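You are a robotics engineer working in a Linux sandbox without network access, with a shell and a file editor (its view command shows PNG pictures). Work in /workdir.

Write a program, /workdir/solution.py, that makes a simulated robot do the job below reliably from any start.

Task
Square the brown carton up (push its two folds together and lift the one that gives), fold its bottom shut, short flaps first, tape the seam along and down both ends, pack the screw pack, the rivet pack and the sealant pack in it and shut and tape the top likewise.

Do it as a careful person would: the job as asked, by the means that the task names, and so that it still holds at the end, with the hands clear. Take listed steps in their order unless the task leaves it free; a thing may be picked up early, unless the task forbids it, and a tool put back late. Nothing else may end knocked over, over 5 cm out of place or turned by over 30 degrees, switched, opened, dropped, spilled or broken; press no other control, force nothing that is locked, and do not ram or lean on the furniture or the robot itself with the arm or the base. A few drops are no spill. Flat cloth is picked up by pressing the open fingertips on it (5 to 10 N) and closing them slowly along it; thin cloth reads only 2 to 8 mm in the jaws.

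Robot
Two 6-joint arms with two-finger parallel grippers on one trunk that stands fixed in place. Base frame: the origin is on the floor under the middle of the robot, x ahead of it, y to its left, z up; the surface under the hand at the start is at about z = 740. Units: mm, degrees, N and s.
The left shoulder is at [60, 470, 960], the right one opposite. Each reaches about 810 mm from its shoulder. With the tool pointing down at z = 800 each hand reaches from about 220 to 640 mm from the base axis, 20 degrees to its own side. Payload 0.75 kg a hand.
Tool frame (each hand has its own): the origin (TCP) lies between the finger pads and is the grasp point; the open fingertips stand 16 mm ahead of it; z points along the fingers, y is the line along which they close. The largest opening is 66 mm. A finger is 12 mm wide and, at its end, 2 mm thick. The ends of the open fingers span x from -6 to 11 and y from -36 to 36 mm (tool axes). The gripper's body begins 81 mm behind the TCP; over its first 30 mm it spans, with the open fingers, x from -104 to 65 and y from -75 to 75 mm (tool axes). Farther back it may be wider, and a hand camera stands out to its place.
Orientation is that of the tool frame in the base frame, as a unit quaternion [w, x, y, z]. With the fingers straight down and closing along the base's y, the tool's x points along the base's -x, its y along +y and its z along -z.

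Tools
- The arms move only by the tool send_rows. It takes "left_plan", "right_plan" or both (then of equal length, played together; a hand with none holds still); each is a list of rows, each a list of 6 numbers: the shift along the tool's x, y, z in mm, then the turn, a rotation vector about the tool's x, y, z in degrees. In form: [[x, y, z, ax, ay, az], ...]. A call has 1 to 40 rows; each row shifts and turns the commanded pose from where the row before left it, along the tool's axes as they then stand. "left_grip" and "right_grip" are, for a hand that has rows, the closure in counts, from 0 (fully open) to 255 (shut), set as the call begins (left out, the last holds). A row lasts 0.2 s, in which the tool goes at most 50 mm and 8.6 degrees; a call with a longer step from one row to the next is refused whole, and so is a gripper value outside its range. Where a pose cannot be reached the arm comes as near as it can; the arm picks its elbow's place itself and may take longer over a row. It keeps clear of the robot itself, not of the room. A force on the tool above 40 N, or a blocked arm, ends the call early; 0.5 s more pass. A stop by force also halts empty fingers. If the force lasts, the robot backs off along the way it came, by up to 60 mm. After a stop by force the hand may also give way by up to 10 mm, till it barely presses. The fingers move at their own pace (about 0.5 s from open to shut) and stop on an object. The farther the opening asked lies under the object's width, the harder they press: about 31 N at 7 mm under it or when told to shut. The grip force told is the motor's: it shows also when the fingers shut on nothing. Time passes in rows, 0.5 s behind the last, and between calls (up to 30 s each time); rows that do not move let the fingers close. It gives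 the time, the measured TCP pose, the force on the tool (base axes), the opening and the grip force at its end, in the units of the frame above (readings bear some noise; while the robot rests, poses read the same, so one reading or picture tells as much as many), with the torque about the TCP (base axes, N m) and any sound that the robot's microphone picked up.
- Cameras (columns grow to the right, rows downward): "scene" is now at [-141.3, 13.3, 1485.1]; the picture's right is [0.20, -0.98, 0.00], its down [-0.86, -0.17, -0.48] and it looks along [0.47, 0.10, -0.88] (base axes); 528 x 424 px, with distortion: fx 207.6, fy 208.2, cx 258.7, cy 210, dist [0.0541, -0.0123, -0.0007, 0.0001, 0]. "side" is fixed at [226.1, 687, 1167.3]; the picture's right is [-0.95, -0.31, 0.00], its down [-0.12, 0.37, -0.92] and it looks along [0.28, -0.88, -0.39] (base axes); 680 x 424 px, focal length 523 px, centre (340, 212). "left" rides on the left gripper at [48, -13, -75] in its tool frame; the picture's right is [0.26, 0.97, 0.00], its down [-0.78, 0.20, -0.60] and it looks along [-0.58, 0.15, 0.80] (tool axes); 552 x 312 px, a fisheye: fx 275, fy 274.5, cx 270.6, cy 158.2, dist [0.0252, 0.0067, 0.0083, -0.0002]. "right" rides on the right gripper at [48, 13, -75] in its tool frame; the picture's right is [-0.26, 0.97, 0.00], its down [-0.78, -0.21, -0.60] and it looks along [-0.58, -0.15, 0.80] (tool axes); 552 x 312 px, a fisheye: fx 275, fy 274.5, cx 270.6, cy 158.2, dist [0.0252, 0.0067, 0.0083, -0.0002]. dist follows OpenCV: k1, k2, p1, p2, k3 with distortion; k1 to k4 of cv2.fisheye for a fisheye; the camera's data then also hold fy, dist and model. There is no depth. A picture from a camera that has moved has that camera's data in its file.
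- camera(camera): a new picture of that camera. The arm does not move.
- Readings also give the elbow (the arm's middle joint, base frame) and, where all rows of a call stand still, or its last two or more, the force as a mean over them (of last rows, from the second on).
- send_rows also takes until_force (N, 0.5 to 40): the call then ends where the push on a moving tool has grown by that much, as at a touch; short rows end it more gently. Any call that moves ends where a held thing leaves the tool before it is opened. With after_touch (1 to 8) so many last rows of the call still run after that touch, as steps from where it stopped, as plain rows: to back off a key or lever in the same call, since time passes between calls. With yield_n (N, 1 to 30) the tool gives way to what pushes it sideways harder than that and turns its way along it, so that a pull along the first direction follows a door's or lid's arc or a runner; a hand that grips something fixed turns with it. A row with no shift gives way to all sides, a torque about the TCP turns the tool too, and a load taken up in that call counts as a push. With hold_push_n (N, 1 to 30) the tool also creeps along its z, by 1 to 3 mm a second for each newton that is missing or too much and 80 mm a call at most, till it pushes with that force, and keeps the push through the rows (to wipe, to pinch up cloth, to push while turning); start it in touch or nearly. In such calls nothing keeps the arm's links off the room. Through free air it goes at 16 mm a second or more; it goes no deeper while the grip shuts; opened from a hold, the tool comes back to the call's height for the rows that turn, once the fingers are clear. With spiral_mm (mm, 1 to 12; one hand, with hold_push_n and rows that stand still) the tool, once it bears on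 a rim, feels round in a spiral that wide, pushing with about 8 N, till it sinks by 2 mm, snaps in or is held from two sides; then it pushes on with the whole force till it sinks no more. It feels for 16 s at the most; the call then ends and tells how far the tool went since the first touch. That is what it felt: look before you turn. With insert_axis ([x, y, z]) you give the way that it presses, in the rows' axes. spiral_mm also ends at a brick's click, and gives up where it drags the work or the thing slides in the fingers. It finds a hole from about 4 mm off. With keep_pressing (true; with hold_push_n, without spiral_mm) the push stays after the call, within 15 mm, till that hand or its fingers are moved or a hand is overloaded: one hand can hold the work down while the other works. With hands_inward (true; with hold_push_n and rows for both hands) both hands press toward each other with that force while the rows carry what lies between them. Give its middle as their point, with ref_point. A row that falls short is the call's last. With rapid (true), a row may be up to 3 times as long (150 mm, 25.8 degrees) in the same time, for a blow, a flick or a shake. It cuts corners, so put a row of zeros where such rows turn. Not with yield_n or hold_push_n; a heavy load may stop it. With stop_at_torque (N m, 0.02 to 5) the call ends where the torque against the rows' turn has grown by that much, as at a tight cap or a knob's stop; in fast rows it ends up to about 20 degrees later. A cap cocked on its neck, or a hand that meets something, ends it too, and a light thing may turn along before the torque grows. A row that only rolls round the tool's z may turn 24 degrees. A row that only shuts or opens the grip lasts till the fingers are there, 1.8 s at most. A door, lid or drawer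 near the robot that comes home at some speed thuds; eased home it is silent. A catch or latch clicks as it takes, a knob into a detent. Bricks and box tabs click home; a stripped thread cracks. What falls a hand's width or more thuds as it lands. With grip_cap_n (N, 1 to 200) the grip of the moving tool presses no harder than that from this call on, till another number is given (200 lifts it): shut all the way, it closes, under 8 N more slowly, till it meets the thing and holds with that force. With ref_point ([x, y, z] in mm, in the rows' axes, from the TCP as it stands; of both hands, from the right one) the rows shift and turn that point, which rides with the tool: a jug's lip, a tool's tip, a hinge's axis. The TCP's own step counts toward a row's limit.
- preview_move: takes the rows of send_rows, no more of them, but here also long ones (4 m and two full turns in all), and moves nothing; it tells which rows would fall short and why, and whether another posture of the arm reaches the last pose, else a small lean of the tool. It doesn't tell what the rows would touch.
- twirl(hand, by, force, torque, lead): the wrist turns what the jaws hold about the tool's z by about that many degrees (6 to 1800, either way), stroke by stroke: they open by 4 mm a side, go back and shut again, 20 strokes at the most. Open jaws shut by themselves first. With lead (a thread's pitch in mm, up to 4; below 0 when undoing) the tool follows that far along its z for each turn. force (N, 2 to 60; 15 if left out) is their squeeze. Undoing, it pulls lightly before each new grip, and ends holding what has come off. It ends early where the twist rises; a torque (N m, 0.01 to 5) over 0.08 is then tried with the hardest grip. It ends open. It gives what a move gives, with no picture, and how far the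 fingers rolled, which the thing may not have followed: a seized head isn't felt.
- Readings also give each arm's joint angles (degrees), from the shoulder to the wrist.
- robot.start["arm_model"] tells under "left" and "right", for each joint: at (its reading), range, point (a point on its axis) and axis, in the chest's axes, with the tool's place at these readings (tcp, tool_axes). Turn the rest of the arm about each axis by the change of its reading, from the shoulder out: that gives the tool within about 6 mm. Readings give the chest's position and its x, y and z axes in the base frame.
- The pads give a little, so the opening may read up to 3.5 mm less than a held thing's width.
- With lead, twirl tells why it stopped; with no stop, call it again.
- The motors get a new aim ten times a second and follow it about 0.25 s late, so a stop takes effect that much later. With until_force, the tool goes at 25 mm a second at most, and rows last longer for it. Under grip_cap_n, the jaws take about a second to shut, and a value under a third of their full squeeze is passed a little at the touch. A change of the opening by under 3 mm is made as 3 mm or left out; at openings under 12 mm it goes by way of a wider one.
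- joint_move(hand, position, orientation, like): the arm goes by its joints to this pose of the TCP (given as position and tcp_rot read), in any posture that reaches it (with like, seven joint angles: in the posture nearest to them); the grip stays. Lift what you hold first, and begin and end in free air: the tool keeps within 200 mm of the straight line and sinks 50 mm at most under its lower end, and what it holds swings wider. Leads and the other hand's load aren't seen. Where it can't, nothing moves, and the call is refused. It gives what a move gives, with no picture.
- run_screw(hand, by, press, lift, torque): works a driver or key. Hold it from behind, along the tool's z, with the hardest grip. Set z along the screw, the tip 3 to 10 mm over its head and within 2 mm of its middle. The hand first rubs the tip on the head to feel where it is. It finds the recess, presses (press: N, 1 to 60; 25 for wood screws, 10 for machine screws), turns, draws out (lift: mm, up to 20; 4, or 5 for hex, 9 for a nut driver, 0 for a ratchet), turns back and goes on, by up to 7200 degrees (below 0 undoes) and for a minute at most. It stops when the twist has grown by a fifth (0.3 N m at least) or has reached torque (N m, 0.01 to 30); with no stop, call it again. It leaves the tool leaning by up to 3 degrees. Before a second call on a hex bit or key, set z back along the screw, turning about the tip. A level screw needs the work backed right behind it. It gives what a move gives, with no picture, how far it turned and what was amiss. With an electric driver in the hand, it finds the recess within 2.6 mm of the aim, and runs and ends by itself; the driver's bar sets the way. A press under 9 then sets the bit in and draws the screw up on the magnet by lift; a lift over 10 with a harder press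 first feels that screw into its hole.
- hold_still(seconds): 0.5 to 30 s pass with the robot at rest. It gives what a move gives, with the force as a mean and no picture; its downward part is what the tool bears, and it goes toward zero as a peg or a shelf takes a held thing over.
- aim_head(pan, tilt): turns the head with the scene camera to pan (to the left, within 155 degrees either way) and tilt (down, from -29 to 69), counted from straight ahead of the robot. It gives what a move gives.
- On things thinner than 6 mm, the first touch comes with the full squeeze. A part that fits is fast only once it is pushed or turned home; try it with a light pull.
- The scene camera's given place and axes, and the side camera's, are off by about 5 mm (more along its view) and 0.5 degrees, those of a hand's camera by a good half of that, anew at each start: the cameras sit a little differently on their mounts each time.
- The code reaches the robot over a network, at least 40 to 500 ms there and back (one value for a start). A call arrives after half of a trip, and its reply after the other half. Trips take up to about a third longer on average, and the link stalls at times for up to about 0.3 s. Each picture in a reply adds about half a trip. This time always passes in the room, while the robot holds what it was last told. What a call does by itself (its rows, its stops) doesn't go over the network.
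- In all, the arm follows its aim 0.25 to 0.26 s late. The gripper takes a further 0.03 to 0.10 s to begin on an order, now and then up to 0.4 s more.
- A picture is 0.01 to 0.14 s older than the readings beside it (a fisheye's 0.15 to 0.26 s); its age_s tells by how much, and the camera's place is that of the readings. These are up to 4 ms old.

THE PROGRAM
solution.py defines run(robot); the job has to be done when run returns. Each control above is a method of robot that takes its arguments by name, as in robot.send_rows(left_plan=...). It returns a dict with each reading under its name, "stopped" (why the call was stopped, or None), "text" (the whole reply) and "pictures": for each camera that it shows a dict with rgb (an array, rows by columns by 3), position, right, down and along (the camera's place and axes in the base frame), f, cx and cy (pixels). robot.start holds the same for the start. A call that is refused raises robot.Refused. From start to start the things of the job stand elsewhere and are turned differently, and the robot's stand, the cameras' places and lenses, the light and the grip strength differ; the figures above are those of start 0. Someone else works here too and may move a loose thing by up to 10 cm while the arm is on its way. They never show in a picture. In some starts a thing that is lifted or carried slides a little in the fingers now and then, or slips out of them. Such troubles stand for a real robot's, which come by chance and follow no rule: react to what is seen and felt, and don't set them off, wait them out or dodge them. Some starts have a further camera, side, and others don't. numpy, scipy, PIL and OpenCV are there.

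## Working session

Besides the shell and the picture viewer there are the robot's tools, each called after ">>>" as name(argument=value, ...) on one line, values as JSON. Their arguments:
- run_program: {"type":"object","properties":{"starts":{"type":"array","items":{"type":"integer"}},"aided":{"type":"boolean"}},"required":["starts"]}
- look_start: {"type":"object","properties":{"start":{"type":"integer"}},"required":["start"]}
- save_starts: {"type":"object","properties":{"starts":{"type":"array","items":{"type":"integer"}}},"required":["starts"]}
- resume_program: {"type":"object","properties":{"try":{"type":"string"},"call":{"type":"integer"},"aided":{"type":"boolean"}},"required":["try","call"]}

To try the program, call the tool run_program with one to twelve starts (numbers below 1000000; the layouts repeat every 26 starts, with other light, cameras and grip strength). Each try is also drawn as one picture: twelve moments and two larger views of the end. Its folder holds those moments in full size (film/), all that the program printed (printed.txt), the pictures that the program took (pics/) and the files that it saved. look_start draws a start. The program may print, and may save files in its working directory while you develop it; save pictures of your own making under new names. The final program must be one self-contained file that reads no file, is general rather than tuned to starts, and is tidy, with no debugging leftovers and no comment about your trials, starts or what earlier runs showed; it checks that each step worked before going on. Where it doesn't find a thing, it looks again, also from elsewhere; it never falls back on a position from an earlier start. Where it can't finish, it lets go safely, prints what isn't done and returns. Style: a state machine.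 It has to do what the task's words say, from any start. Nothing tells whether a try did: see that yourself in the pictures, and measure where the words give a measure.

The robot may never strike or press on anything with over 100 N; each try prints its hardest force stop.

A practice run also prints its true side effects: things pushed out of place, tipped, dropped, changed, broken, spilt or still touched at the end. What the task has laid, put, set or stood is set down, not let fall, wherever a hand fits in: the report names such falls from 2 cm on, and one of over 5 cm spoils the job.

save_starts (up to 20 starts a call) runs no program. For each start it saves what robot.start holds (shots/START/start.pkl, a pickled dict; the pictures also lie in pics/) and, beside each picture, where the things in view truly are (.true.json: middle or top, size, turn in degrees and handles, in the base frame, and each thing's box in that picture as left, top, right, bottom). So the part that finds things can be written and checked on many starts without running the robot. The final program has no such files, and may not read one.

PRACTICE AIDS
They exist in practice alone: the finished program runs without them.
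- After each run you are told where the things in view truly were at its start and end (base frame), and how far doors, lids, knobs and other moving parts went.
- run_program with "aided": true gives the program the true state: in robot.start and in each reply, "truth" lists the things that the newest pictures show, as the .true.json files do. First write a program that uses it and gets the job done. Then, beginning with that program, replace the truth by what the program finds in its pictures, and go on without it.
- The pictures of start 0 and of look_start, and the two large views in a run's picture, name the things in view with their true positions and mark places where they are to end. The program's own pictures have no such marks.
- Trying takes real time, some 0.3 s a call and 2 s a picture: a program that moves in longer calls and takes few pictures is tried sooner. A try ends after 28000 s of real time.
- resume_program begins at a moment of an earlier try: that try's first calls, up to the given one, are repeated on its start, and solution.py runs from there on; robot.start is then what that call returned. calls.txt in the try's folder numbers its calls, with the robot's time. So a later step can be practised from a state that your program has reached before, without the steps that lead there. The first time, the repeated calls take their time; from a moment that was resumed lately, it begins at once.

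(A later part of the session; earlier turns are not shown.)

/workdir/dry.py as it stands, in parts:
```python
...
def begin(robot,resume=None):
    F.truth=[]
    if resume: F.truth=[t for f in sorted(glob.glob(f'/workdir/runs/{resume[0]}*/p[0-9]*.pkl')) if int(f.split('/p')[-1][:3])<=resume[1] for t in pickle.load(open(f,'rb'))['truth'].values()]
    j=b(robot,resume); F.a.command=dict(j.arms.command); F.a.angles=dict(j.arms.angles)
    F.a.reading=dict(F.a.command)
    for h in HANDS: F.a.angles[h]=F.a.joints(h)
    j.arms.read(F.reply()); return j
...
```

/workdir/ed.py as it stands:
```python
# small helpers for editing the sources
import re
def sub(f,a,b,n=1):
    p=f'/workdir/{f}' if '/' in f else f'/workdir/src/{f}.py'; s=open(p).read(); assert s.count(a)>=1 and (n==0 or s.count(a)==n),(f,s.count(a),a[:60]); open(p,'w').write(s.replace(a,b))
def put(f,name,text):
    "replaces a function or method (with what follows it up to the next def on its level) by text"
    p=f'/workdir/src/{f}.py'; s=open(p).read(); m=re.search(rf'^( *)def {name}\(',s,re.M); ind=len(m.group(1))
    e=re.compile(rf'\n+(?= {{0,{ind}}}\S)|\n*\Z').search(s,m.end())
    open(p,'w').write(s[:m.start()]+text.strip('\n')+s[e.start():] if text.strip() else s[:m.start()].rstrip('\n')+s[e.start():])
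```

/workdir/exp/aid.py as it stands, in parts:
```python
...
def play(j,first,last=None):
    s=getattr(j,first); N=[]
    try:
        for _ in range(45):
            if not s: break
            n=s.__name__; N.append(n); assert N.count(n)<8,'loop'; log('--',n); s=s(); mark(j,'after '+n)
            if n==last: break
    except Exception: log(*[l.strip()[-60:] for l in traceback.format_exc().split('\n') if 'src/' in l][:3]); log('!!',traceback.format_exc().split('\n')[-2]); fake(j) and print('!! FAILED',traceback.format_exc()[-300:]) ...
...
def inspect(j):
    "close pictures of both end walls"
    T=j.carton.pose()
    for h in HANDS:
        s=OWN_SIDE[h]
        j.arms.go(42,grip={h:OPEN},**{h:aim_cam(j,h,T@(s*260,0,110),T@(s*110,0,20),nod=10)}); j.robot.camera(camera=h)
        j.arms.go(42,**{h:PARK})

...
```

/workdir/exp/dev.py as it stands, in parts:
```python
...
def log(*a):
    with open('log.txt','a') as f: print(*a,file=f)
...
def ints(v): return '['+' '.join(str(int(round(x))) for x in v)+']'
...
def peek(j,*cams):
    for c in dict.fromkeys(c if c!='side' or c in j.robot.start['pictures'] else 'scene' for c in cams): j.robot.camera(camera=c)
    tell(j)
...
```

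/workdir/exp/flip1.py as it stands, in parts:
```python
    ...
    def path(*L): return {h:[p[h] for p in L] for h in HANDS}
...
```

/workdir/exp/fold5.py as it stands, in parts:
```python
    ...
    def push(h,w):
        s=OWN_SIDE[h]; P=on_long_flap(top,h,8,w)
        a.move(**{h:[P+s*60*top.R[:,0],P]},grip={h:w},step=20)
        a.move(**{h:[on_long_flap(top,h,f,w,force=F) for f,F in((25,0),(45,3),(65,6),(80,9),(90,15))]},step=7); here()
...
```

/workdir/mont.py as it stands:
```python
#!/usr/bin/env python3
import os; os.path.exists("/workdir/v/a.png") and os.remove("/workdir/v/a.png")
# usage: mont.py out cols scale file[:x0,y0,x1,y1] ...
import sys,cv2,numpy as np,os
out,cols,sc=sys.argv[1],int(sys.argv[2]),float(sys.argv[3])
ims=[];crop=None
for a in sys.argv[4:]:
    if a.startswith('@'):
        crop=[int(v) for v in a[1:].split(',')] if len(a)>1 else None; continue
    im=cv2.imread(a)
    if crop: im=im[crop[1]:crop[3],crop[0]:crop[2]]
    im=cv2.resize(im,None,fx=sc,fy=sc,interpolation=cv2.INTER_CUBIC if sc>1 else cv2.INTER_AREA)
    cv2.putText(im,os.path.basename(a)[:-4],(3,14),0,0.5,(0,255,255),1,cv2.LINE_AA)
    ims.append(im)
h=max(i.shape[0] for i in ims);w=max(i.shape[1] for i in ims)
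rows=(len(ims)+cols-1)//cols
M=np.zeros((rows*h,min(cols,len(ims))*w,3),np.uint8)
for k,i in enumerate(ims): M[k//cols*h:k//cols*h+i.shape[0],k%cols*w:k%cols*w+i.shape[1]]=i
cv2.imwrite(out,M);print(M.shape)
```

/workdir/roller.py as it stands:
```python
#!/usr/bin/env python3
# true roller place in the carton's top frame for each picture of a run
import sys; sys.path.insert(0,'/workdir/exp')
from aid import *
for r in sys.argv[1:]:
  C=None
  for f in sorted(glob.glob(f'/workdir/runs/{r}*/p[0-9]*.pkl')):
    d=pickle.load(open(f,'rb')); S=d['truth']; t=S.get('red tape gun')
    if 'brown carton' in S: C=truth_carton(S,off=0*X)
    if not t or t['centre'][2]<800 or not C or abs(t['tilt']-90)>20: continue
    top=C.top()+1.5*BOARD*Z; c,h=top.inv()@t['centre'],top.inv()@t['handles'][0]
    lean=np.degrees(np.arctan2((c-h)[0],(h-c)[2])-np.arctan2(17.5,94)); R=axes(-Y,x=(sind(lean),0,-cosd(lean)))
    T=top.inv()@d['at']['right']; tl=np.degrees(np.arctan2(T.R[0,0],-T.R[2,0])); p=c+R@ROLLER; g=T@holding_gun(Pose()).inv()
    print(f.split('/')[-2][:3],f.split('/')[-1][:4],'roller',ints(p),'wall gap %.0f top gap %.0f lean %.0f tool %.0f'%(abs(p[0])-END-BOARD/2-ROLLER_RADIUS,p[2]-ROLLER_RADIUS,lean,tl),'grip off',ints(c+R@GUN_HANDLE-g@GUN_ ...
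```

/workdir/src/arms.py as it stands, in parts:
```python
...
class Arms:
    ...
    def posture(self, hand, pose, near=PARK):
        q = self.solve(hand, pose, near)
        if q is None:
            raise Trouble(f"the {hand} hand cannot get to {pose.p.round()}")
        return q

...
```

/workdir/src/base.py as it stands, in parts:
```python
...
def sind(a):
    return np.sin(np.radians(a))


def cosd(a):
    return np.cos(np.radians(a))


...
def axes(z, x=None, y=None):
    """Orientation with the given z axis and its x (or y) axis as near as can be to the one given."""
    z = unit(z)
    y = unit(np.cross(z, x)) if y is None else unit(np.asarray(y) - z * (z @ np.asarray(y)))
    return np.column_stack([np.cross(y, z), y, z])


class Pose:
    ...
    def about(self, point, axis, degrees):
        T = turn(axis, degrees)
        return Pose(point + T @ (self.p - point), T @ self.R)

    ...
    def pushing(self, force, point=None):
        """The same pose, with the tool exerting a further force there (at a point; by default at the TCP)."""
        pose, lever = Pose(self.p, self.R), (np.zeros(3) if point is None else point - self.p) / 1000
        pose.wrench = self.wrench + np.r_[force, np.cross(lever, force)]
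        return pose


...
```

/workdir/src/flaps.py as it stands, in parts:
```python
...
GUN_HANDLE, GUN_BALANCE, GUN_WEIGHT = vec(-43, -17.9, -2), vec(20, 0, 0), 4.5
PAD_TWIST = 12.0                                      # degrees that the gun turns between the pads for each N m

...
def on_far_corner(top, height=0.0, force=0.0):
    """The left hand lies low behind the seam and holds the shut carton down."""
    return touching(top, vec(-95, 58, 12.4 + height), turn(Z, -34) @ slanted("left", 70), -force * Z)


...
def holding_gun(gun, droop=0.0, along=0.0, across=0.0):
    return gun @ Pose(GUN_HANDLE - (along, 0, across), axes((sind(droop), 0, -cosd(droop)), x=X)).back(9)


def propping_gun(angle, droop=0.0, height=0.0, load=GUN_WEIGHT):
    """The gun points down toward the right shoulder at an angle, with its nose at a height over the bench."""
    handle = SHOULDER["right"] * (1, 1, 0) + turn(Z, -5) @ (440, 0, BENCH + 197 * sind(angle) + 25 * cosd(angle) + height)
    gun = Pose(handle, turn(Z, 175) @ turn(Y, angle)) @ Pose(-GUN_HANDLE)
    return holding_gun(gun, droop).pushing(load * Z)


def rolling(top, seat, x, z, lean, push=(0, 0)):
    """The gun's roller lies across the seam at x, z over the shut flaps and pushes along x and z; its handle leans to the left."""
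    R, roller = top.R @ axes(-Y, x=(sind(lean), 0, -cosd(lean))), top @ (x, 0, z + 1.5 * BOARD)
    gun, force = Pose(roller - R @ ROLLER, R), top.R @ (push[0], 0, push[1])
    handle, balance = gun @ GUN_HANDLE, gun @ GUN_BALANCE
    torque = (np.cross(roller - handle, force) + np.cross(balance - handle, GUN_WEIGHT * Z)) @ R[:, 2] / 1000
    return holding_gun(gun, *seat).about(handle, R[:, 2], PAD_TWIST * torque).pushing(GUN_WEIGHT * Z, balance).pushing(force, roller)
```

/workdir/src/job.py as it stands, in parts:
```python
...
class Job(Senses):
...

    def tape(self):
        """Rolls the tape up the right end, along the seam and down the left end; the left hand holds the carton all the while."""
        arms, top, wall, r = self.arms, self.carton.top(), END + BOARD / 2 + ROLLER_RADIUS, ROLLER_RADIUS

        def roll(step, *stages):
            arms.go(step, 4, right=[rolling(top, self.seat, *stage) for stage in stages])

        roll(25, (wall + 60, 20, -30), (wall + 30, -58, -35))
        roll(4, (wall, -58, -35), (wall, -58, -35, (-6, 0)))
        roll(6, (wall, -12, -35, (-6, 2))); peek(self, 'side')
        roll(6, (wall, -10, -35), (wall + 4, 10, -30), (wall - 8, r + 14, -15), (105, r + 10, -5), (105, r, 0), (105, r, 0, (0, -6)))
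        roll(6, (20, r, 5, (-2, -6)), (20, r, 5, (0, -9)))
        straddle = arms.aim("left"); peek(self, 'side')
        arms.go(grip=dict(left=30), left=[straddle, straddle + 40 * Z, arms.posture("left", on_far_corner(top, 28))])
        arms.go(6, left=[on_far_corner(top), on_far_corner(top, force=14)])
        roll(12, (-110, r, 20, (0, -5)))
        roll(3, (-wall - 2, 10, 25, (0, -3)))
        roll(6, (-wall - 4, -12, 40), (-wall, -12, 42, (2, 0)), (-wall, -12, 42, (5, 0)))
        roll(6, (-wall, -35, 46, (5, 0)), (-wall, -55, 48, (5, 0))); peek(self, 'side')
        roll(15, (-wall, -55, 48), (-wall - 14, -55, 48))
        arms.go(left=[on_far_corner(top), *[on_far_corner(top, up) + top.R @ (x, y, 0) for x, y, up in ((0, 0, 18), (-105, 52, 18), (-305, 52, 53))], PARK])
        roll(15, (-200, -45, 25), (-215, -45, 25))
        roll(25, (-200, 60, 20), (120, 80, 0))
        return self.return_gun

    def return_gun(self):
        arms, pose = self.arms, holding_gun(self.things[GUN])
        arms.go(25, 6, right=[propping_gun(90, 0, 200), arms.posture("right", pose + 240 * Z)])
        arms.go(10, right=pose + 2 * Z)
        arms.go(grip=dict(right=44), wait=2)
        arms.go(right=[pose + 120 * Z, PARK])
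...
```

>>> resume_program(try="075_start75", call=201, aided=true)

```text
start 75: the program ran to its end; ended at 454 s after 33 calls; force stops 0; side effects: parcel back bottom is still touched; parcel gun is still touched; parcel screws is still touched; parcel rivets is still touched; parcel sealant is still touched; picture: runs/077_start75/film.png
truly, at the start (base frame, mm): brown carton middle [426.0, -145.0, 742.0], turned -90.0 degrees; screw pack middle [327.0, 110.0, 760.0], turned -103.0 degrees; brown carton inside top [382.0, -145.0, 828.0], turned -90.0 degrees; rivet pack middle [467.0, 156.0, 758.0], turned -95.0 degrees; sealant pack middle [556.0, 111.0, 757.0], turned -10.0 degrees; brown carton left wall middle [426.0, -110.0, 749.0], turned to 2.0 degrees (shut 90.0, open 0.0); brown carton left bottom flap middle [336.0, -110.0, 749.0], turned to 0.0 degrees (shut 90.0, open 0.0); brown carton front bottom flap middle [333.0, -145.0, 742.0], turned to 0.0 degrees (shut 90.0, open 0.0); brown carton back wall middle [427.0, -315.0, 752.0], turned to 178.0 degrees (shut 90.0, open 0.0); brown carton back bottom flap middle [334.0, -315.0, 752.0], turned to 0.0 degrees (shut 90.0, open 0.0); brown carton left top flap middle [516.0, -109.0, 749.0], turned to 0.0 degrees (shut 90.0, open 0.0); brown carton front top flap middle [520.0, -144.0, 742.0], turned to 0.0 degrees (shut 90.0, open 0.0); brown carton right bottom flap middle [338.0, -350.0, 745.0], turned to -0.0 degrees (shut 90.0, open 0.0); brown carton right wall middle [428.0, -350.0, 745.0], turned to 2.0 degrees (shut 90.0, open 0.0); brown carton back top flap middle [521.0, -314.0, 752.0], turned to 0.0 degrees (shut 90.0, open 0.0); brown carton right top flap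 middle [517.0, -349.0, 745.0], turned to -0.0 degrees (shut 90.0, open 0.0)
truly, at the end (base frame, mm): brown carton middle [336.0, -216.0, 877.0], turned -74.0 degrees; screw pack middle [85.0, -1.0, 853.0], turned -90.0 degrees; brown carton inside top [419.0, -192.0, 921.0], turned -74.0 degrees; rivet pack middle [81.0, 104.0, 851.0], turned -90.0 degrees; sealant pack middle [85.0, -106.0, 850.0], turned 90.0 degrees; red tape gun middle [361.0, 34.0, 1003.0], turned -87.0 degrees; brown carton left bottom flap middle [398.0, -116.0, 923.0], turned to 90.0 degrees (shut 90.0, open 0.0); brown carton left wall middle [386.0, -75.0, 876.0], turned to 89.8 degrees (shut 90.0, open 0.0); brown carton back bottom flap middle [461.0, -180.0, 927.0], turned to 90.2 degrees (shut 90.0, open 0.0); brown carton back wall middle [503.0, -169.0, 876.0], turned to 90.2 degrees (shut 90.0, open 0.0); brown carton left top flap middle [386.0, -75.0, 787.0], turned to -0.4 degrees (shut 90.0, open 0.0); brown carton front bottom flap middle [377.0, -204.0, 927.0], turned to 90.2 degrees (shut 90.0, open 0.0); brown carton right bottom flap middle [441.0, -268.0, 923.0], turned to 90.0 degrees (shut 90.0, open 0.0); brown carton front top flap middle [336.0, -216.0, 783.0], turned to 0.8 degrees (shut 90.0, open 0.0); brown carton right wall middle [453.0, -309.0, 877.0], turned to 89.8 degrees (shut 90.0, open 0.0); brown carton right top flap middle [452.0, -309.0, 787.0], turned to 0.5 degrees (shut 90.0, open 0.0)
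truly, parts that move: brown carton left wall turns from 90 (shut) to 0 (open) degrees: 2 at the start, 2 to 89.8 on the way, 89.8 at the end; brown carton left bottom flap turns from 90 (shut) to 0 (open) degrees: 0 at the start, 0 to 90 on the way, 90 at the end; brown carton front bottom flap turns from 90 (shut) to 0 (open) degrees: 0 at the start, 0 to 90.3 on the way, 90.2 at the end; brown carton back wall turns from 90 (shut) to 0 (open) degrees: 178 at the start, 90.2 to 178 on the way, 90.2 at the end; brown carton back bottom flap turns from 90 (shut) to 0 (open) degrees: 0 at the start, 0 to 90.3 on the way, 90.2 at the end; brown carton left top flap turns from 90 (shut) to 0 (open) degrees: 0 at the start, -0.4 to 0 on the way, -0.4 at the end; brown carton front top flap turns from 90 (shut) to 0 (open) degrees: 0 at the start, 0 to 2.2 on the way, 0.8 at the end; brown carton right bottom flap turns from 90 (shut) to 0 (open) degrees: -0 at the start, -0 to 90 on the way, 90 at the end
```

```bash
cd /workdir && grep -v truth@ runs/077*/log.txt; ./roller.py 077; ls runs/077*/film
```

```text
#202 t394 R[450 -460 1005] e[1 -1 2] a0 F[1 -1 0] w22
#203 t397 R[444 -429 1001] e[1 0 -2] a1 F[5 -6 -9] w25
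#204 t399 R[444 -426 1051] e[1 3 2] a1 F[2 -4 -10] w27 heard: rip
#205 t407 R[419 -298 1133] e[1 2 7] a2 F[-1 -1 4] w22 heard: rip
#206 t411 R[398 -195 1133] e[-2 5 5] a1 F[-1 0 6] w22 heard: rip, rip, rip
#207 t415 L[448 -46 990] e[2 0 18] a2 F[-10 7 1] w30
#208 t417 L[447 -44 942] e[1 2 -2] a0 F[0 0 14] w30
#209 t421 R[368 -34 1131] e[1 0 5] a1 F[0 -6 0] w22 heard: rip, rip
== checkpoint 211 
#212 t427 R[358 19 1119] e[1 1 -1] a1 F[-1 -8 -4] w22 heard: rip
#214 t431 R[347 69 1078] e[-1 3 6] a0 F[-1 3 -3] w25
#216 t433 R[349 77 1051] e[4 -1 6] a0 F[-2 -5 -4] w26
#218 t434 R[349 81 1033] e[5 -1 6] a1 F[-2 -4 -3] w26
#220 t436 R[345 84 1034] e[1 2 7] a1 F[-2 -8 -3] w26
#221 t439 R[353 67 1065] e[6 0 -8] a2 F[0 9 -8] w28 heard: snap
#223 t441 R[355 73 1050] e[9 -4 4] a1 F[-2 -4 -3] w28 heard: rip
#225 t443 R[355 78 1033] e[10 -4 6] a2 F[-3 -3 -2] w28
#227 t445 R[344 84 1034] e[0 2 7] a1 F[-2 -8 -3] w27
#228 t449 R[362 60 1062] e[15 -6 -10] a4 F[-1 12 -7] w29 heard: snap, rip
#230 t451 R[364 66 1048] e[19 -11 2] a3 F[-3 -3 -3] w29
#232 t452 R[365 71 1040] e[20 -12 13] a3 F[-3 -4 2] w29 heard: rip
#234 t454 R[342 85 1033] e[-2 3 6] a1 F[-2 -8 -3] w23
077 p210 roller [-99 2 12] wall gap -37 top gap -1 lean 20 tool 20 grip off [2 7 -6] w22 carton off [-1 -4]
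077 p213 roller [-138 2 4] wall gap 2 top gap -9 lean 25 tool 25 grip off [2 7 -6] w22 carton off [-1 -4]
077 p215 roller [-136 1 -18] wall gap -0 top gap -30 lean 41 tool 54 grip off [6 7 -7] w25 carton off [-1 -4]
077 p217 roller [-135 4 -40] wall gap -1 top gap -53 lean 44 tool 58 grip off [7 7 -7] w26 carton off [-1 -4]
077 p219 roller [-137 5 -56] wall gap 1 top gap -68 lean 45 tool 60 grip off [7 7 -6] w26 carton off [-1 -4]
077 p222 roller [-138 6 -34] wall gap 2 top gap -47 lean 40 tool 62 grip off [8 7 -9] w28 carton off [-5 -4]
077 p224 roller [-135 8 -42] wall gap -1 top gap -55 lean 43 tool 65 grip off [8 7 -8] w28 carton off [-5 -5]
077 p226 roller [-138 8 -59] wall gap 2 top gap -71 lean 44 tool 66 grip off [8 6 -8] w28 carton off [-5 -5]
077 p229 roller [-138 22 -28] wall gap 2 top gap -40 lean 46 tool 69 grip off [10 0 -9] w29 carton off [-34 -9]
077 p231 roller [-138 24 -37] wall gap 2 top gap -50 lean 48 tool 71 grip off [11 -1 -9] w29 carton off [-34 -9]
077 p233 roller [-138 25 -42] wall gap 2 top gap -55 lean 49 tool 73 grip off [11 -2 -9] w29 carton off [-34 -9]
00_345s.png
01_364s.png
02_407s.png
03_421s.png
04_427s.png
05_433s.png
06_434s.png
07_441s.png
08_443s.png
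09_449s.png
10_452s.png
11_454s.png
```

```bash
cd /workdir && cat > push.py <<'E'
#!/usr/bin/env python3
# push.py RUN a b: joint torques from the give (N m) for the right arm, commanded and actual
import sys; sys.path.insert(0,'/workdir/exp')
from dev import *
for l in open(glob.glob(f'/workdir/runs/{sys.argv[1]}*/joints2.txt')[0]):
    h,n,g,q,give,drift,F=json.loads(l)
    if h=='right' and int(sys.argv[2])<=n<=int(sys.argv[3]):
        g,q,give=map(np.array,(g,q,give)); print(n,'cmd',give*STIFFNESS,'act',(g+give-q)*STIFFNESS)
E
chmod +x push.py; ./push.py 077 203 204; ./push.py 077 214 232; ./push.py 064 206 208; ./mont.py v/a.png 2 1.0 runs/077*/film/11*.png runs/077*/p233_scene.png
```

```text
203 cmd [ 2.4 -1.7 -1.2 -0.7 -0.9  0.9] act [ 2.4 -3.8 -1.  -0.8 -0.   0.6]
204 cmd [ 2.4 -2.5 -2.3 -0.1 -1.4  1.2] act [ 1.7 -3.2 -1.4 -0.2 -0.1  0.8]
214 cmd [-2.  -2.2 -0.2 -0.8 -1.3 -1.1] act [-2.1 -2.7  3.5 -0.6 -1.2 -0.7]
216 cmd [-2.  -2.1 -0.1 -0.7 -1.3 -1. ] act [-1.4 -1.2  1.6 -0.6 -1.8 -0.7]
218 cmd [-2.  -2.1 -0.1 -0.6 -1.3 -1. ] act [-1.3 -0.7  1.6 -0.6 -1.7 -0.5]
220 cmd [ 0.  -2.4 -1.4 -0.9 -0.4 -0.3] act [ 0.  -2.5  3.  -1.1 -0.3  0. ]
221 cmd [-3.1 -2.   0.5 -0.7 -1.8 -1.5] act [-2.3 -6.4  2.  -0.5 -2.2 -1. ]
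223 cmd [-3.1 -1.9  0.6 -0.6 -1.8 -1.5] act [-1.7 -0.8  1.6 -0.5 -2.7 -0.7]
225 cmd [-3.1 -1.8  0.7 -0.5 -1.8 -1.5] act [-1.7 -1.3  3.2 -0.5 -1.7 -0.6]
227 cmd [ 0.  -2.4 -1.4 -0.9 -0.4 -0.3] act [-0.  -2.2  1.5 -0.5 -0.2 -0.2]
228 cmd [-4.3 -1.9  1.3 -0.6 -2.4 -2. ] act [-2.2 -6.3  1.7 -0.8 -2.  -0.9]
230 cmd [-4.3 -1.7  1.3 -0.5 -2.4 -1.9] act [-1.6 -0.7  1.7 -0.9 -2.1 -0.8]
232 cmd [-4.3 -1.6  1.4 -0.4 -2.4 -1.9] act [-1.4  1.   3.6  0.1 -0.6 -0.5]
206 cmd [-2.  -2.2 -0.2 -0.9 -1.3 -1. ] act [-2.6 -5.7 -1.1  0.1 -0.  -0.9]
208 cmd [-2.  -2.  -0.1 -0.7 -1.3 -1. ] act [-1.6 -4.4 -2.3  0.5 -0.8 -0.6]
(424, 1280, 3)
```

View /workdir/v/a.png

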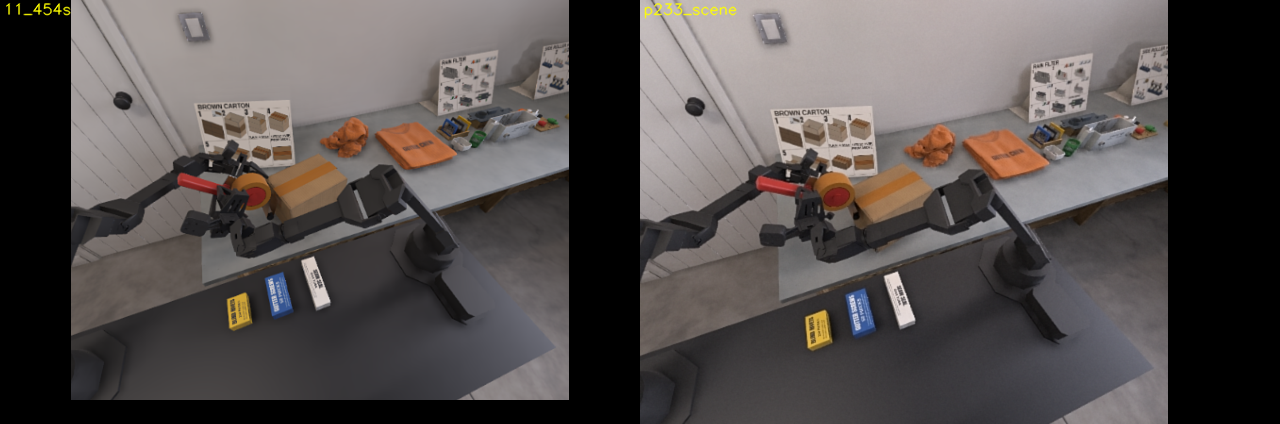

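```bash
cd /workdir && cat > solution.py <<'E'
import sys; sys.path.insert(0,'/workdir/exp')
from aid import *
def run(robot):
    j=self=begin(robot,('077',211))
    arms, top, wall, r = self.arms, self.carton.top(), END + BOARD / 2 + ROLLER_RADIUS, ROLLER_RADIUS
    def roll(step, *stages): arms.go(step, 4, right=[rolling(top, j.seat, *stage) for stage in stages]); peek(j,'scene'); log('   left',ints(arms.at('left').p),ints(arms.force['left']),arms.width['right'])
    arms.go(6, left=on_far_corner(top, force=28))
    roll(3, (-wall + 2, 10, 30, (0, -4)))
    f=7.5
    roll(6, (-wall - 4, -8, 48), (-wall, -12, 52, (2, 0)), (-wall, -12, 52, (f, 0)))
    roll(6, (-wall, -35, 56, (f, 0)))
    roll(6, (-wall, -55, 58, (f, 0)))
    for f in (9.5,11.5,13.5): roll(6, (-wall, -55, 58, (f, 0)))
E
timeout 200 ./dry.py -v | tail
```

```text
t1 l [455 -30 891] [ 35 58 52 72 71 -100] |J5|>71
t6 r [ 355 26 1130] [ 78 25 83 78 -69 -97] |J5|>67
t11 r [ 363 75 1080] [ 78 38 69 80 -69 -138] |J5|>69
t13 r [ 362 86 1048] [ 78 43 67 79 -70 -139] |J5|>69
t14 r [ 361 91 1023] [ 79 46 67 78 -71 -138] |J5|>70
t15 r [ 367 88 1022] [ 78 46 67 79 -71 -142] |J5|>71
t16 r [ 372 84 1021] [ 77 45 67 79 -71 -145] |J5|>71
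t17 r [ 378 80 1019] [ 77 45 67 79 -71 -149] |J5|>71
dry ok, time 17
```

>>> resume_program(try="077_start75", call=211, aided=true)

```text
start 75: the program ran to its end; ended at 441 s after 15 calls; force stops 0; side effects: parcel back bottom is still touched; parcel gun is still touched; parcel screws is still touched; parcel rivets is still touched; parcel sealant is still touched; picture: runs/078_start75/film.png
truly, at the start (base frame, mm): brown carton middle [426.0, -145.0, 742.0], turned -90.0 degrees; screw pack middle [327.0, 110.0, 760.0], turned -103.0 degrees; brown carton inside top [382.0, -145.0, 828.0], turned -90.0 degrees; rivet pack middle [467.0, 156.0, 758.0], turned -95.0 degrees; sealant pack middle [556.0, 111.0, 757.0], turned -10.0 degrees; brown carton left wall middle [426.0, -110.0, 749.0], turned to 2.0 degrees (shut 90.0, open 0.0); brown carton left bottom flap middle [336.0, -110.0, 749.0], turned to 0.0 degrees (shut 90.0, open 0.0); brown carton front bottom flap middle [333.0, -145.0, 742.0], turned to 0.0 degrees (shut 90.0, open 0.0); brown carton back wall middle [427.0, -315.0, 752.0], turned to 178.0 degrees (shut 90.0, open 0.0); brown carton back bottom flap middle [334.0, -315.0, 752.0], turned to 0.0 degrees (shut 90.0, open 0.0); brown carton left top flap middle [516.0, -109.0, 749.0], turned to 0.0 degrees (shut 90.0, open 0.0); brown carton front top flap middle [520.0, -144.0, 742.0], turned to 0.0 degrees (shut 90.0, open 0.0); brown carton right bottom flap middle [338.0, -350.0, 745.0], turned to -0.0 degrees (shut 90.0, open 0.0); brown carton right wall middle [428.0, -350.0, 745.0], turned to 2.0 degrees (shut 90.0, open 0.0); brown carton back top flap middle [521.0, -314.0, 752.0], turned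 to 0.0 degrees (shut 90.0, open 0.0); brown carton right top flap middle [517.0, -349.0, 745.0], turned to -0.0 degrees (shut 90.0, open 0.0)
truly, at the end (base frame, mm): brown carton middle [320.0, -179.0, 876.0], turned -79.0 degrees; screw pack middle [85.0, -1.0, 853.0], turned -90.0 degrees; brown carton inside top [405.0, -163.0, 921.0], turned -79.0 degrees; rivet pack middle [81.0, 104.0, 851.0], turned -90.0 degrees; sealant pack middle [85.0, -106.0, 850.0], turned 90.0 degrees; brown carton left bottom flap middle [391.0, -86.0, 923.0], turned to 90.0 degrees (shut 90.0, open 0.0); red tape gun middle [382.0, 45.0, 1024.0], turned -83.0 degrees; brown carton left wall middle [383.0, -43.0, 876.0], turned to 89.8 degrees (shut 90.0, open 0.0); brown carton back bottom flap middle [448.0, -155.0, 927.0], turned to 90.3 degrees (shut 90.0, open 0.0); brown carton back wall middle [491.0, -148.0, 876.0], turned to 90.2 degrees (shut 90.0, open 0.0); brown carton front bottom flap middle [362.0, -171.0, 927.0], turned to 90.2 degrees (shut 90.0, open 0.0); brown carton left top flap middle [383.0, -43.0, 787.0], turned to -0.4 degrees (shut 90.0, open 0.0); brown carton right bottom flap middle [420.0, -241.0, 923.0], turned to 90.0 degrees (shut 90.0, open 0.0); brown carton front top flap middle [321.0, -179.0, 783.0], turned to 1.5 degrees (shut 90.0, open 0.0); brown carton right wall middle [428.0, -283.0, 876.0], turned to 89.8 degrees (shut 90.0, open 0.0); brown carton right top flap middle [427.0, -283.0, 787.0], turned to 0.5 degrees (shut 90.0, open 0.0)
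truly, parts that move: brown carton left wall turns from 90 (shut) to 0 (open) degrees: 2 at the start, 2 to 89.8 on the way, 89.8 at the end; brown carton left bottom flap turns from 90 (shut) to 0 (open) degrees: 0 at the start, 0 to 90 on the way, 90 at the end; brown carton front bottom flap turns from 90 (shut) to 0 (open) degrees: 0 at the start, 0 to 90.3 on the way, 90.2 at the end; brown carton back wall turns from 90 (shut) to 0 (open) degrees: 178 at the start, 90.2 to 178 on the way, 90.2 at the end; brown carton back bottom flap turns from 90 (shut) to 0 (open) degrees: 0 at the start, 0 to 90.3 on the way, 90.3 at the end; brown carton left top flap turns from 90 (shut) to 0 (open) degrees: 0 at the start, -0.4 to 0 on the way, -0.4 at the end; brown carton front top flap turns from 90 (shut) to 0 (open) degrees: 0 at the start, 0 to 1.9 on the way, 1.5 at the end; brown carton right bottom flap turns from 90 (shut) to 0 (open) degrees: -0 at the start, -0 to 90 on the way, 90 at the end
```

```bash
cd /workdir; grep -v truth@ runs/078*/log.txt | paste - - | cut -c1-170; ./roller.py 078; ./push.py 078 212 240
```

```text
#212 t423 L[445 -44 942] e[0 2 -2] a0 F[-8 5 24] w30	#213 t428 R[355 31 1113] e[1 1 -2] a1 F[0 -8 -4] w22 heard: rip
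   left [445 -44 942] [-1 0 24] 21.7	#215 t433 R[360 84 1062] e[17 -8 5] a3 F[0 -2 -4] w22 heard: snap
   left [445 -44 942] [-2 1 24] 21.7	#217 t436 R[362 89 1030] e[21 -12 6] a4 F[-1 -9 -2] w22
   left [445 -44 942] [-2 1 25] 21.7	#219 t437 R[362 94 1022] e[22 -12 23] a4 F[-1 -6 5] w22 heard: rip
   left [447 -43 942] [-2 3 24] 21.7	#221 t439 R[361 95 1019] e[21 -11 19] a4 F[-1 -3 3] w22
   left [447 -43 942] [-2 1 25] 21.7	#223 t440 R[361 95 1015] e[21 -11 16] a4 F[-2 1 1] w22
   left [447 -43 942] [-1 0 23] 21.7	#225 t441 R[362 93 1011] e[22 -13 12] a4 F[-3 3 1] w22
   left [448 -43 942] [-1 0 24] 21.7	
078 p214 roller [-137 0 1] wall gap 1 top gap -12 lean 29 tool 29 grip off [3 6 -6] w22 carton off [-1 -4]
078 p216 roller [-85 14 31] wall gap -51 top gap 19 lean 69 tool 69 grip off [7 4 -4] w22 carton off [-1 -4]
078 p218 roller [-84 17 11] wall gap -52 top gap -1 lean 72 tool 73 grip off [6 4 -2] w22 carton off [-1 -4]
078 p220 roller [-85 17 13] wall gap -52 top gap 0 lean 75 tool 75 grip off [6 4 -2] w22 carton off [-1 -4]
078 p222 roller [-81 17 19] wall gap -55 top gap 6 lean 78 tool 78 grip off [7 4 -2] w22 carton off [-1 -4]
078 p224 roller [-78 17 25] wall gap -58 top gap 12 lean 81 tool 81 grip off [6 4 -2] w22 carton off [-1 -4]
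078 p226 roller [-73 17 31] wall gap -63 top gap 18 lean 84 tool 85 grip off [7 3 -1] w22 carton off [-1 -4]
213 cmd [ 0.  -0.3 -0.2 -0.1 -0.   0. ] act [-0.  -1.4  1.7 -1.3 -0.7  0.1]
215 cmd [-3.  -2.2  0.3 -0.7 -1.7 -1.3] act [-0.5 -2.4  3.2 -0.7 -1.1 -0.2]
217 cmd [-3.  -2.   0.3 -0.6 -1.8 -1.3] act [ 0.  -0.9  1.6 -0.8 -0.3  0.2]
219 cmd [-3.  -1.9  0.4 -0.5 -1.8 -1.2] act [0.1 2.7 3.8 0.8 1.  0.6]
221 cmd [-3.7 -1.7  0.9 -0.4 -2.1 -1.5] act [-0.8  1.1  4.9  0.8  0.7  0.3]
223 cmd [-4.5 -1.6  1.3 -0.3 -2.5 -1.7] act [-1.6  1.1  5.   0.2 -0.5  0.1]
225 cmd [-5.3 -1.4  1.8 -0.2 -2.9 -2. ] act [-2.3  0.2  5.  -0.1 -0.1 -0. ]
```

```bash
cd /workdir
python3 - <<'E'
from ed import *
put('flaps','rolling','''
def rolling(top, seat, twist, x, z, lean, push=(0, 0)):
    """The gun's roller lies across the seam at x, z over the shut flaps and pushes along x and z; its handle leans to the left."""
    R, roller = top.R @ axes(-Y, x=(sind(lean), 0, -cosd(lean))), top @ (x, 0, z + 1.5 * BOARD)
    gun = Pose(roller - R @ ROLLER, R)
    tool = holding_gun(gun, *seat).about(gun @ GUN_HANDLE, R[:, 2], twist * np.sign(lean))
    return tool.pushing(GUN_WEIGHT * Z, gun @ GUN_BALANCE).pushing(top.R @ (push[0], 0, push[1]), roller)
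''')
sub('flaps','PAD_TWIST = 12.0                                      # degrees that the gun turns between the pads for each N m','PAD_TWIST = 3.5                                       # degrees of the gun\'s twist that prise the fingers apart by 1 mm')
sub('flaps','height=0.0, load=GUN_WEIGHT):','height=0.0):')
sub('flaps','return holding_gun(gun, droop).pushing(load * Z)','return holding_gun(gun, droop)')
put('job','tape','''
    def tape(self):
        """Rolls the tape up the right end, along the seam and down the left end; the left hand holds the carton all the while."""
        arms, top, wall, r = self.arms, self.carton.top(), END + BOARD / 2 + ROLLER_RADIUS, ROLLER_RADIUS
        handle = arms.width["right"]

        def roll(step, *stages):
            arms.go(step, 4, right=[rolling(top, self.seat, 0, *stage) for stage in stages])

        def rub(*stages):
            """On a wall the push twists the gun between the fingers; their opening tells by how much."""
            for stage in stages:
                arms.go(6, 4, right=rolling(top, self.seat, PAD_TWIST * np.clip(arms.width["right"] - handle, 0, 7), *stage)); peek(self, 'side')

        roll(25, (wall + 60, 20, -30), (wall + 30, -48, -45))
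        rub(*[(wall, z, -45, (-force, 0)) for z, force in ((-48, 3), (-48, 6), (-46, 6), (-30, 6), (-14, 6))])
        roll(6, (wall + 2, -12, -42), (wall + 4, 10, -32), (wall - 8, r + 14, -15), (105, r + 10, -5), (105, r, 0), (105, r, 0, (0, -6)))
        roll(6, (20, r, 5, (-2, -6)), (20, r, 5, (0, -9)))
        straddle = arms.aim("left"); peek(self, 'side')
        arms.go(grip=dict(left=30), left=[straddle, straddle + 40 * Z, arms.posture("left", on_far_corner(top, 28))])
        arms.go(6, left=[on_far_corner(top), on_far_corner(top, force=27)])
        roll(12, (-112, r, 20, (0, -6))); peek(self, 'side')
        roll(6, (-116, r, 25), (-wall, r + 3, 45), (-wall - 8, 0, 62), (-wall - 4, -12, 70)); peek(self, 'side')
        rub(*[(-wall, z, 70, (force, 0)) for z, force in ((-12, 2.5), (-12, 4.5), (-14, 6), (-22, 6), (-36, 6), (-52, 6))])
        rub((-wall, -52, 70), (-wall - 14, -52, 60))
        arms.go(left=[on_far_corner(top), *[on_far_corner(top, up) + top.R @ (x, y, 0) for x, y, up in ((0, 0, 18), (-105, 52, 18), (-305, 52, 53))], PARK])
        roll(15, (-200, -35, 30), (-215, -35, 25))
        roll(25, (-200, 60, 20), (120, 80, 0))
        return self.return_gun
''')
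E
cat > solution.py <<'E'
import sys; sys.path.insert(0,'/workdir/exp')
from aid import *
def run(robot):
    j=begin(robot,('075',201)); play(j,'tape','return_gun'); inspect(j)
E
timeout 200 ./dry.py -v | sed -n '1,3p;12,22p;$p'
```

```text
t4 r [ 455 -487 1000] [-12 4 152 -19 -73 54] |J5|>40
t5 r [ 448 -446 1002] [ -2 2 154 -11 -72 50] |J5|>72
t6 r [ 447 -439 1001] [ -1 2 154 -11 -72 51] |J5|>72
t41 r [ 335 130 1040] [ 82 50 55 81 -70 -141] |J5|>68
t42 r [ 343 120 1037] [ 81 49 57 81 -70 -140] |J5|>70
t42 r [ 349 117 1037] [ 80 49 57 81 -70 -140] |J5|>70
t43 r [ 353 114 1033] [ 80 49 58 81 -70 -140] |J5|>70
t44 r [ 353 115 1022] [ 80 50 58 80 -70 -139] |J5|>70
t46 r [ 353 115 1007] [ 80 52 58 80 -71 -137] |J5|>71
t47 r [353 116 991] [ 80 53 59 79 -71 -135] |J5|>71
t48 r [336 126 995] [ 82 53 58 79 -71 -134] |J5|>71
t50 r [ 337 119 1030] [ 81 49 60 79 -71 -126] |J5|>71
t58 l [ 373 467 1188] [ -2 -17 85 3 93 -1] |J5|>71
t60 r [ 345 85 1107] [ 80 38 65 79 -71 -96] |J5|>71
dry ok, time 101
```

>>> resume_program(try="075_start75", call=201, aided=true)

```text
start 75: the program ran to its end; ended at 501 s after 52 calls; force stops 0; side effects: parcel screws is still touched; parcel rivets is still touched; parcel sealant is still touched; picture: runs/079_start75/film.png
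truly, at the start (base frame, mm): brown carton middle [426.0, -145.0, 742.0], turned -90.0 degrees; screw pack middle [327.0, 110.0, 760.0], turned -103.0 degrees; brown carton inside top [382.0, -145.0, 828.0], turned -90.0 degrees; rivet pack middle [467.0, 156.0, 758.0], turned -95.0 degrees; sealant pack middle [556.0, 111.0, 757.0], turned -10.0 degrees; brown carton left wall middle [426.0, -110.0, 749.0], turned to 2.0 degrees (shut 90.0, open 0.0); brown carton left bottom flap middle [336.0, -110.0, 749.0], turned to 0.0 degrees (shut 90.0, open 0.0); brown carton front bottom flap middle [333.0, -145.0, 742.0], turned to 0.0 degrees (shut 90.0, open 0.0); brown carton back wall middle [427.0, -315.0, 752.0], turned to 178.0 degrees (shut 90.0, open 0.0); brown carton back bottom flap middle [334.0, -315.0, 752.0], turned to 0.0 degrees (shut 90.0, open 0.0); brown carton left top flap middle [516.0, -109.0, 749.0], turned to 0.0 degrees (shut 90.0, open 0.0); brown carton front top flap middle [520.0, -144.0, 742.0], turned to 0.0 degrees (shut 90.0, open 0.0); brown carton right bottom flap middle [338.0, -350.0, 745.0], turned to -0.0 degrees (shut 90.0, open 0.0); brown carton right wall middle [428.0, -350.0, 745.0], turned to 2.0 degrees (shut 90.0, open 0.0); brown carton back top flap middle [521.0, -314.0, 752.0], turned to 0.0 degrees (shut 90.0, open 0.0); brown carton right top flap middle [517.0, -349.0, 745.0], turned to -0.0 degrees (shut 90.0, open 0.0)
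truly, at the end (base frame, mm): brown carton middle [321.0, -179.0, 876.0], turned -79.0 degrees; screw pack middle [85.0, -1.0, 853.0], turned -90.0 degrees; brown carton inside top [407.0, -163.0, 921.0], turned -79.0 degrees; rivet pack middle [81.0, 104.0, 851.0], turned -90.0 degrees; sealant pack middle [85.0, -106.0, 850.0], turned 90.0 degrees; brown carton right bottom flap middle [421.0, -240.0, 923.0], turned to 90.0 degrees (shut 90.0, open 0.0); brown carton right wall middle [429.0, -283.0, 876.0], turned to 89.8 degrees (shut 90.0, open 0.0); brown carton front bottom flap middle [364.0, -171.0, 927.0], turned to 90.2 degrees (shut 90.0, open 0.0); brown carton back bottom flap middle [450.0, -155.0, 927.0], turned to 90.3 degrees (shut 90.0, open 0.0); red tape gun middle [456.0, -567.0, 769.0], turned 15.0 degrees; brown carton right top flap middle [429.0, -283.0, 787.0], turned to 0.5 degrees (shut 90.0, open 0.0)
truly, parts that move: brown carton left wall turns from 90 (shut) to 0 (open) degrees: 2 at the start, 2 to 89.8 on the way, 89.8 at the end; brown carton left bottom flap turns from 90 (shut) to 0 (open) degrees: 0 at the start, 0 to 90 on the way, 90 at the end; brown carton front bottom flap turns from 90 (shut) to 0 (open) degrees: 0 at the start, 0 to 90.3 on the way, 90.2 at the end; brown carton back wall turns from 90 (shut) to 0 (open) degrees: 178 at the start, 90.2 to 178 on the way, 90.2 at the end; brown carton back bottom flap turns from 90 (shut) to 0 (open) degrees: 0 at the start, 0 to 90.3 on the way, 90.3 at the end; brown carton left top flap turns from 90 (shut) to 0 (open) degrees: 0 at the start, -0.4 to 0 on the way, -0.4 at the end; brown carton front top flap turns from 90 (shut) to 0 (open) degrees: 0 at the start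, 0 to 1.9 on the way, 0.6 at the end; brown carton right bottom flap turns from 90 (shut) to 0 (open) degrees: -0 at the start, -0 to 90 on the way, 90 at the end
```

```bash
cd /workdir && grep -v truth@ runs/079*/log.txt | cut -c1-170 | head -28; ./roller.py 079; ./mont.py v/a.png 2 1.0 runs/079*/p*_left.png runs/079*/p*_right.png
```

```text
-- tape
#202 t394 R[453 -480 990] e[0 -1 2] a0 F[1 1 0] w22
#203 t396 R[449 -450 985] e[2 -1 -3] a1 F[4 -5 -8] w22
#205 t397 R[449 -447 985] e[1 3 -3] a0 F[4 -4 -8] w22 heard: rip
#207 t398 R[448 -446 986] e[1 4 -4] a1 F[5 -4 -8] w22
#209 t400 R[446 -445 1001] e[-2 5 -5] a1 F[1 -4 -10] w23
#211 t401 R[448 -445 1019] e[0 4 -3] a1 F[2 -3 -10] w24 heard: rip
#213 t410 R[420 -299 1129] e[1 1 3] a1 F[0 -2 1] w22 heard: rip
#214 t414 R[400 -198 1131] e[0 3 3] a1 F[0 -2 5] w22 heard: rip, rip, rip
#216 t418 L[447 -46 992] e[1 -1 20] a2 F[-10 6 -1] w30
#217 t421 L[445 -45 942] e[-1 1 -2] a0 F[-2 2 22] w30
#218 t425 R[366 -23 1129] e[2 0 3] a0 F[-1 -6 1] w22 heard: rip, rip
#220 t433 R[338 133 1027] e[4 0 16] a2 F[-1 -10 0] w24
#222 t434 R[338 129 1007] e[2 0 -4] a1 F[1 8 -6] w25
#224 t435 R[338 129 1006] e[3 1 -5] a1 F[0 8 -7] w25 heard: rip
#226 t436 R[338 130 1005] e[3 1 -3] a1 F[0 4 -5] w26
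#228 t438 R[338 129 1005] e[3 1 4] a1 F[0 7 -3] w26
#230 t439 R[337 130 995] e[2 2 8] a0 F[-1 6 -1] w26
#232 t441 R[338 130 977] e[2 2 6] a0 F[0 3 -1] w26 heard: rip
#234 t442 R[337 130 975] e[2 1 5] a0 F[0 -3 -4] w26
#236 t444 R[336 127 990] e[0 3 -8] a1 F[2 9 -7] w26
#238 t452 L[370 474 1181] e[-4 4 6] a2 F[0 0 -3] w30
#239 t455 R[342 98 1068] e[0 4 -7] a1 F[0 0 -7] w25 heard: snap
#240 t460 R[422 -315 1197] e[1 0 3] a0 F[4 4 -2] w22
== checkpoint 241 after tape
-- return_gun
#242 t470 R[406 -599 1013] e[-1 0 -3] a1 F[-5 3 -7] w22
#243 t476 R[406 -598 780] e[-1 0 2] a1 F[-1 1 6] w22
079 p204 roller [136 4 -51] wall gap 0 top gap -64 lean -45 tool -45 grip off [-1 8 0] w22 carton off [-1 -3]
079 p206 roller [136 4 -55] wall gap 0 top gap -68 lean -43 tool -45 grip off [-2 8 0] w22 carton off [-1 -3]
079 p208 roller [136 4 -57] wall gap 0 top gap -69 lean -42 tool -46 grip off [-2 8 0] w22 carton off [-1 -3]
079 p210 roller [135 2 -44] wall gap -1 top gap -57 lean -42 tool -48 grip off [-2 8 -1] w23 carton off [-1 -3]
079 p212 roller [135 4 -26] wall gap -1 top gap -38 lean -42 tool -51 grip off [-2 8 -1] w24 carton off [-1 -3]
079 p215 roller [16 4 12] wall gap -120 top gap -0 lean 5 tool 5 grip off [0 9 -4] w22 carton off [-1 -3]
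079 p219 roller [-113 2 12] wall gap -23 top gap -1 lean 20 tool 20 grip off [1 8 -4] w22 carton off [-1 -5]
079 p221 roller [-155 5 -24] wall gap 19 top gap -37 lean 60 tool 68 grip off [5 9 -3] w24 carton off [-1 -5]
079 p223 roller [-141 6 -33] wall gap 5 top gap -46 lean 65 tool 77 grip off [6 11 -3] w25 carton off [-1 -5]
079 p225 roller [-136 6 -27] wall gap -0 top gap -40 lean 67 tool 81 grip off [7 10 -3] w25 carton off [-1 -5]
079 p227 roller [-136 6 -27] wall gap -0 top gap -40 lean 67 tool 83 grip off [7 10 -3] w26 carton off [-1 -5]
079 p229 roller [-136 5 -27] wall gap 0 top gap -40 lean 67 tool 84 grip off [6 9 -2] w26 carton off [-1 -5]
079 p231 roller [-136 5 -36] wall gap 0 top gap -48 lean 68 tool 84 grip off [7 10 -2] w26 carton off [-1 -5]
079 p233 roller [-135 5 -52] wall gap -1 top gap -64 lean 69 tool 85 grip off [7 10 -2] w26 carton off [-1 -5]
079 p235 roller [-137 4 -55] wall gap 1 top gap -68 lean 68 tool 84 grip off [6 9 -2] w26 carton off [-1 -5]
079 p237 roller [-149 3 -61] wall gap 13 top gap -73 lean 60 tool 77 grip off [6 10 -2] w26 carton off [-1 -5]
(312, 1104, 3)
```

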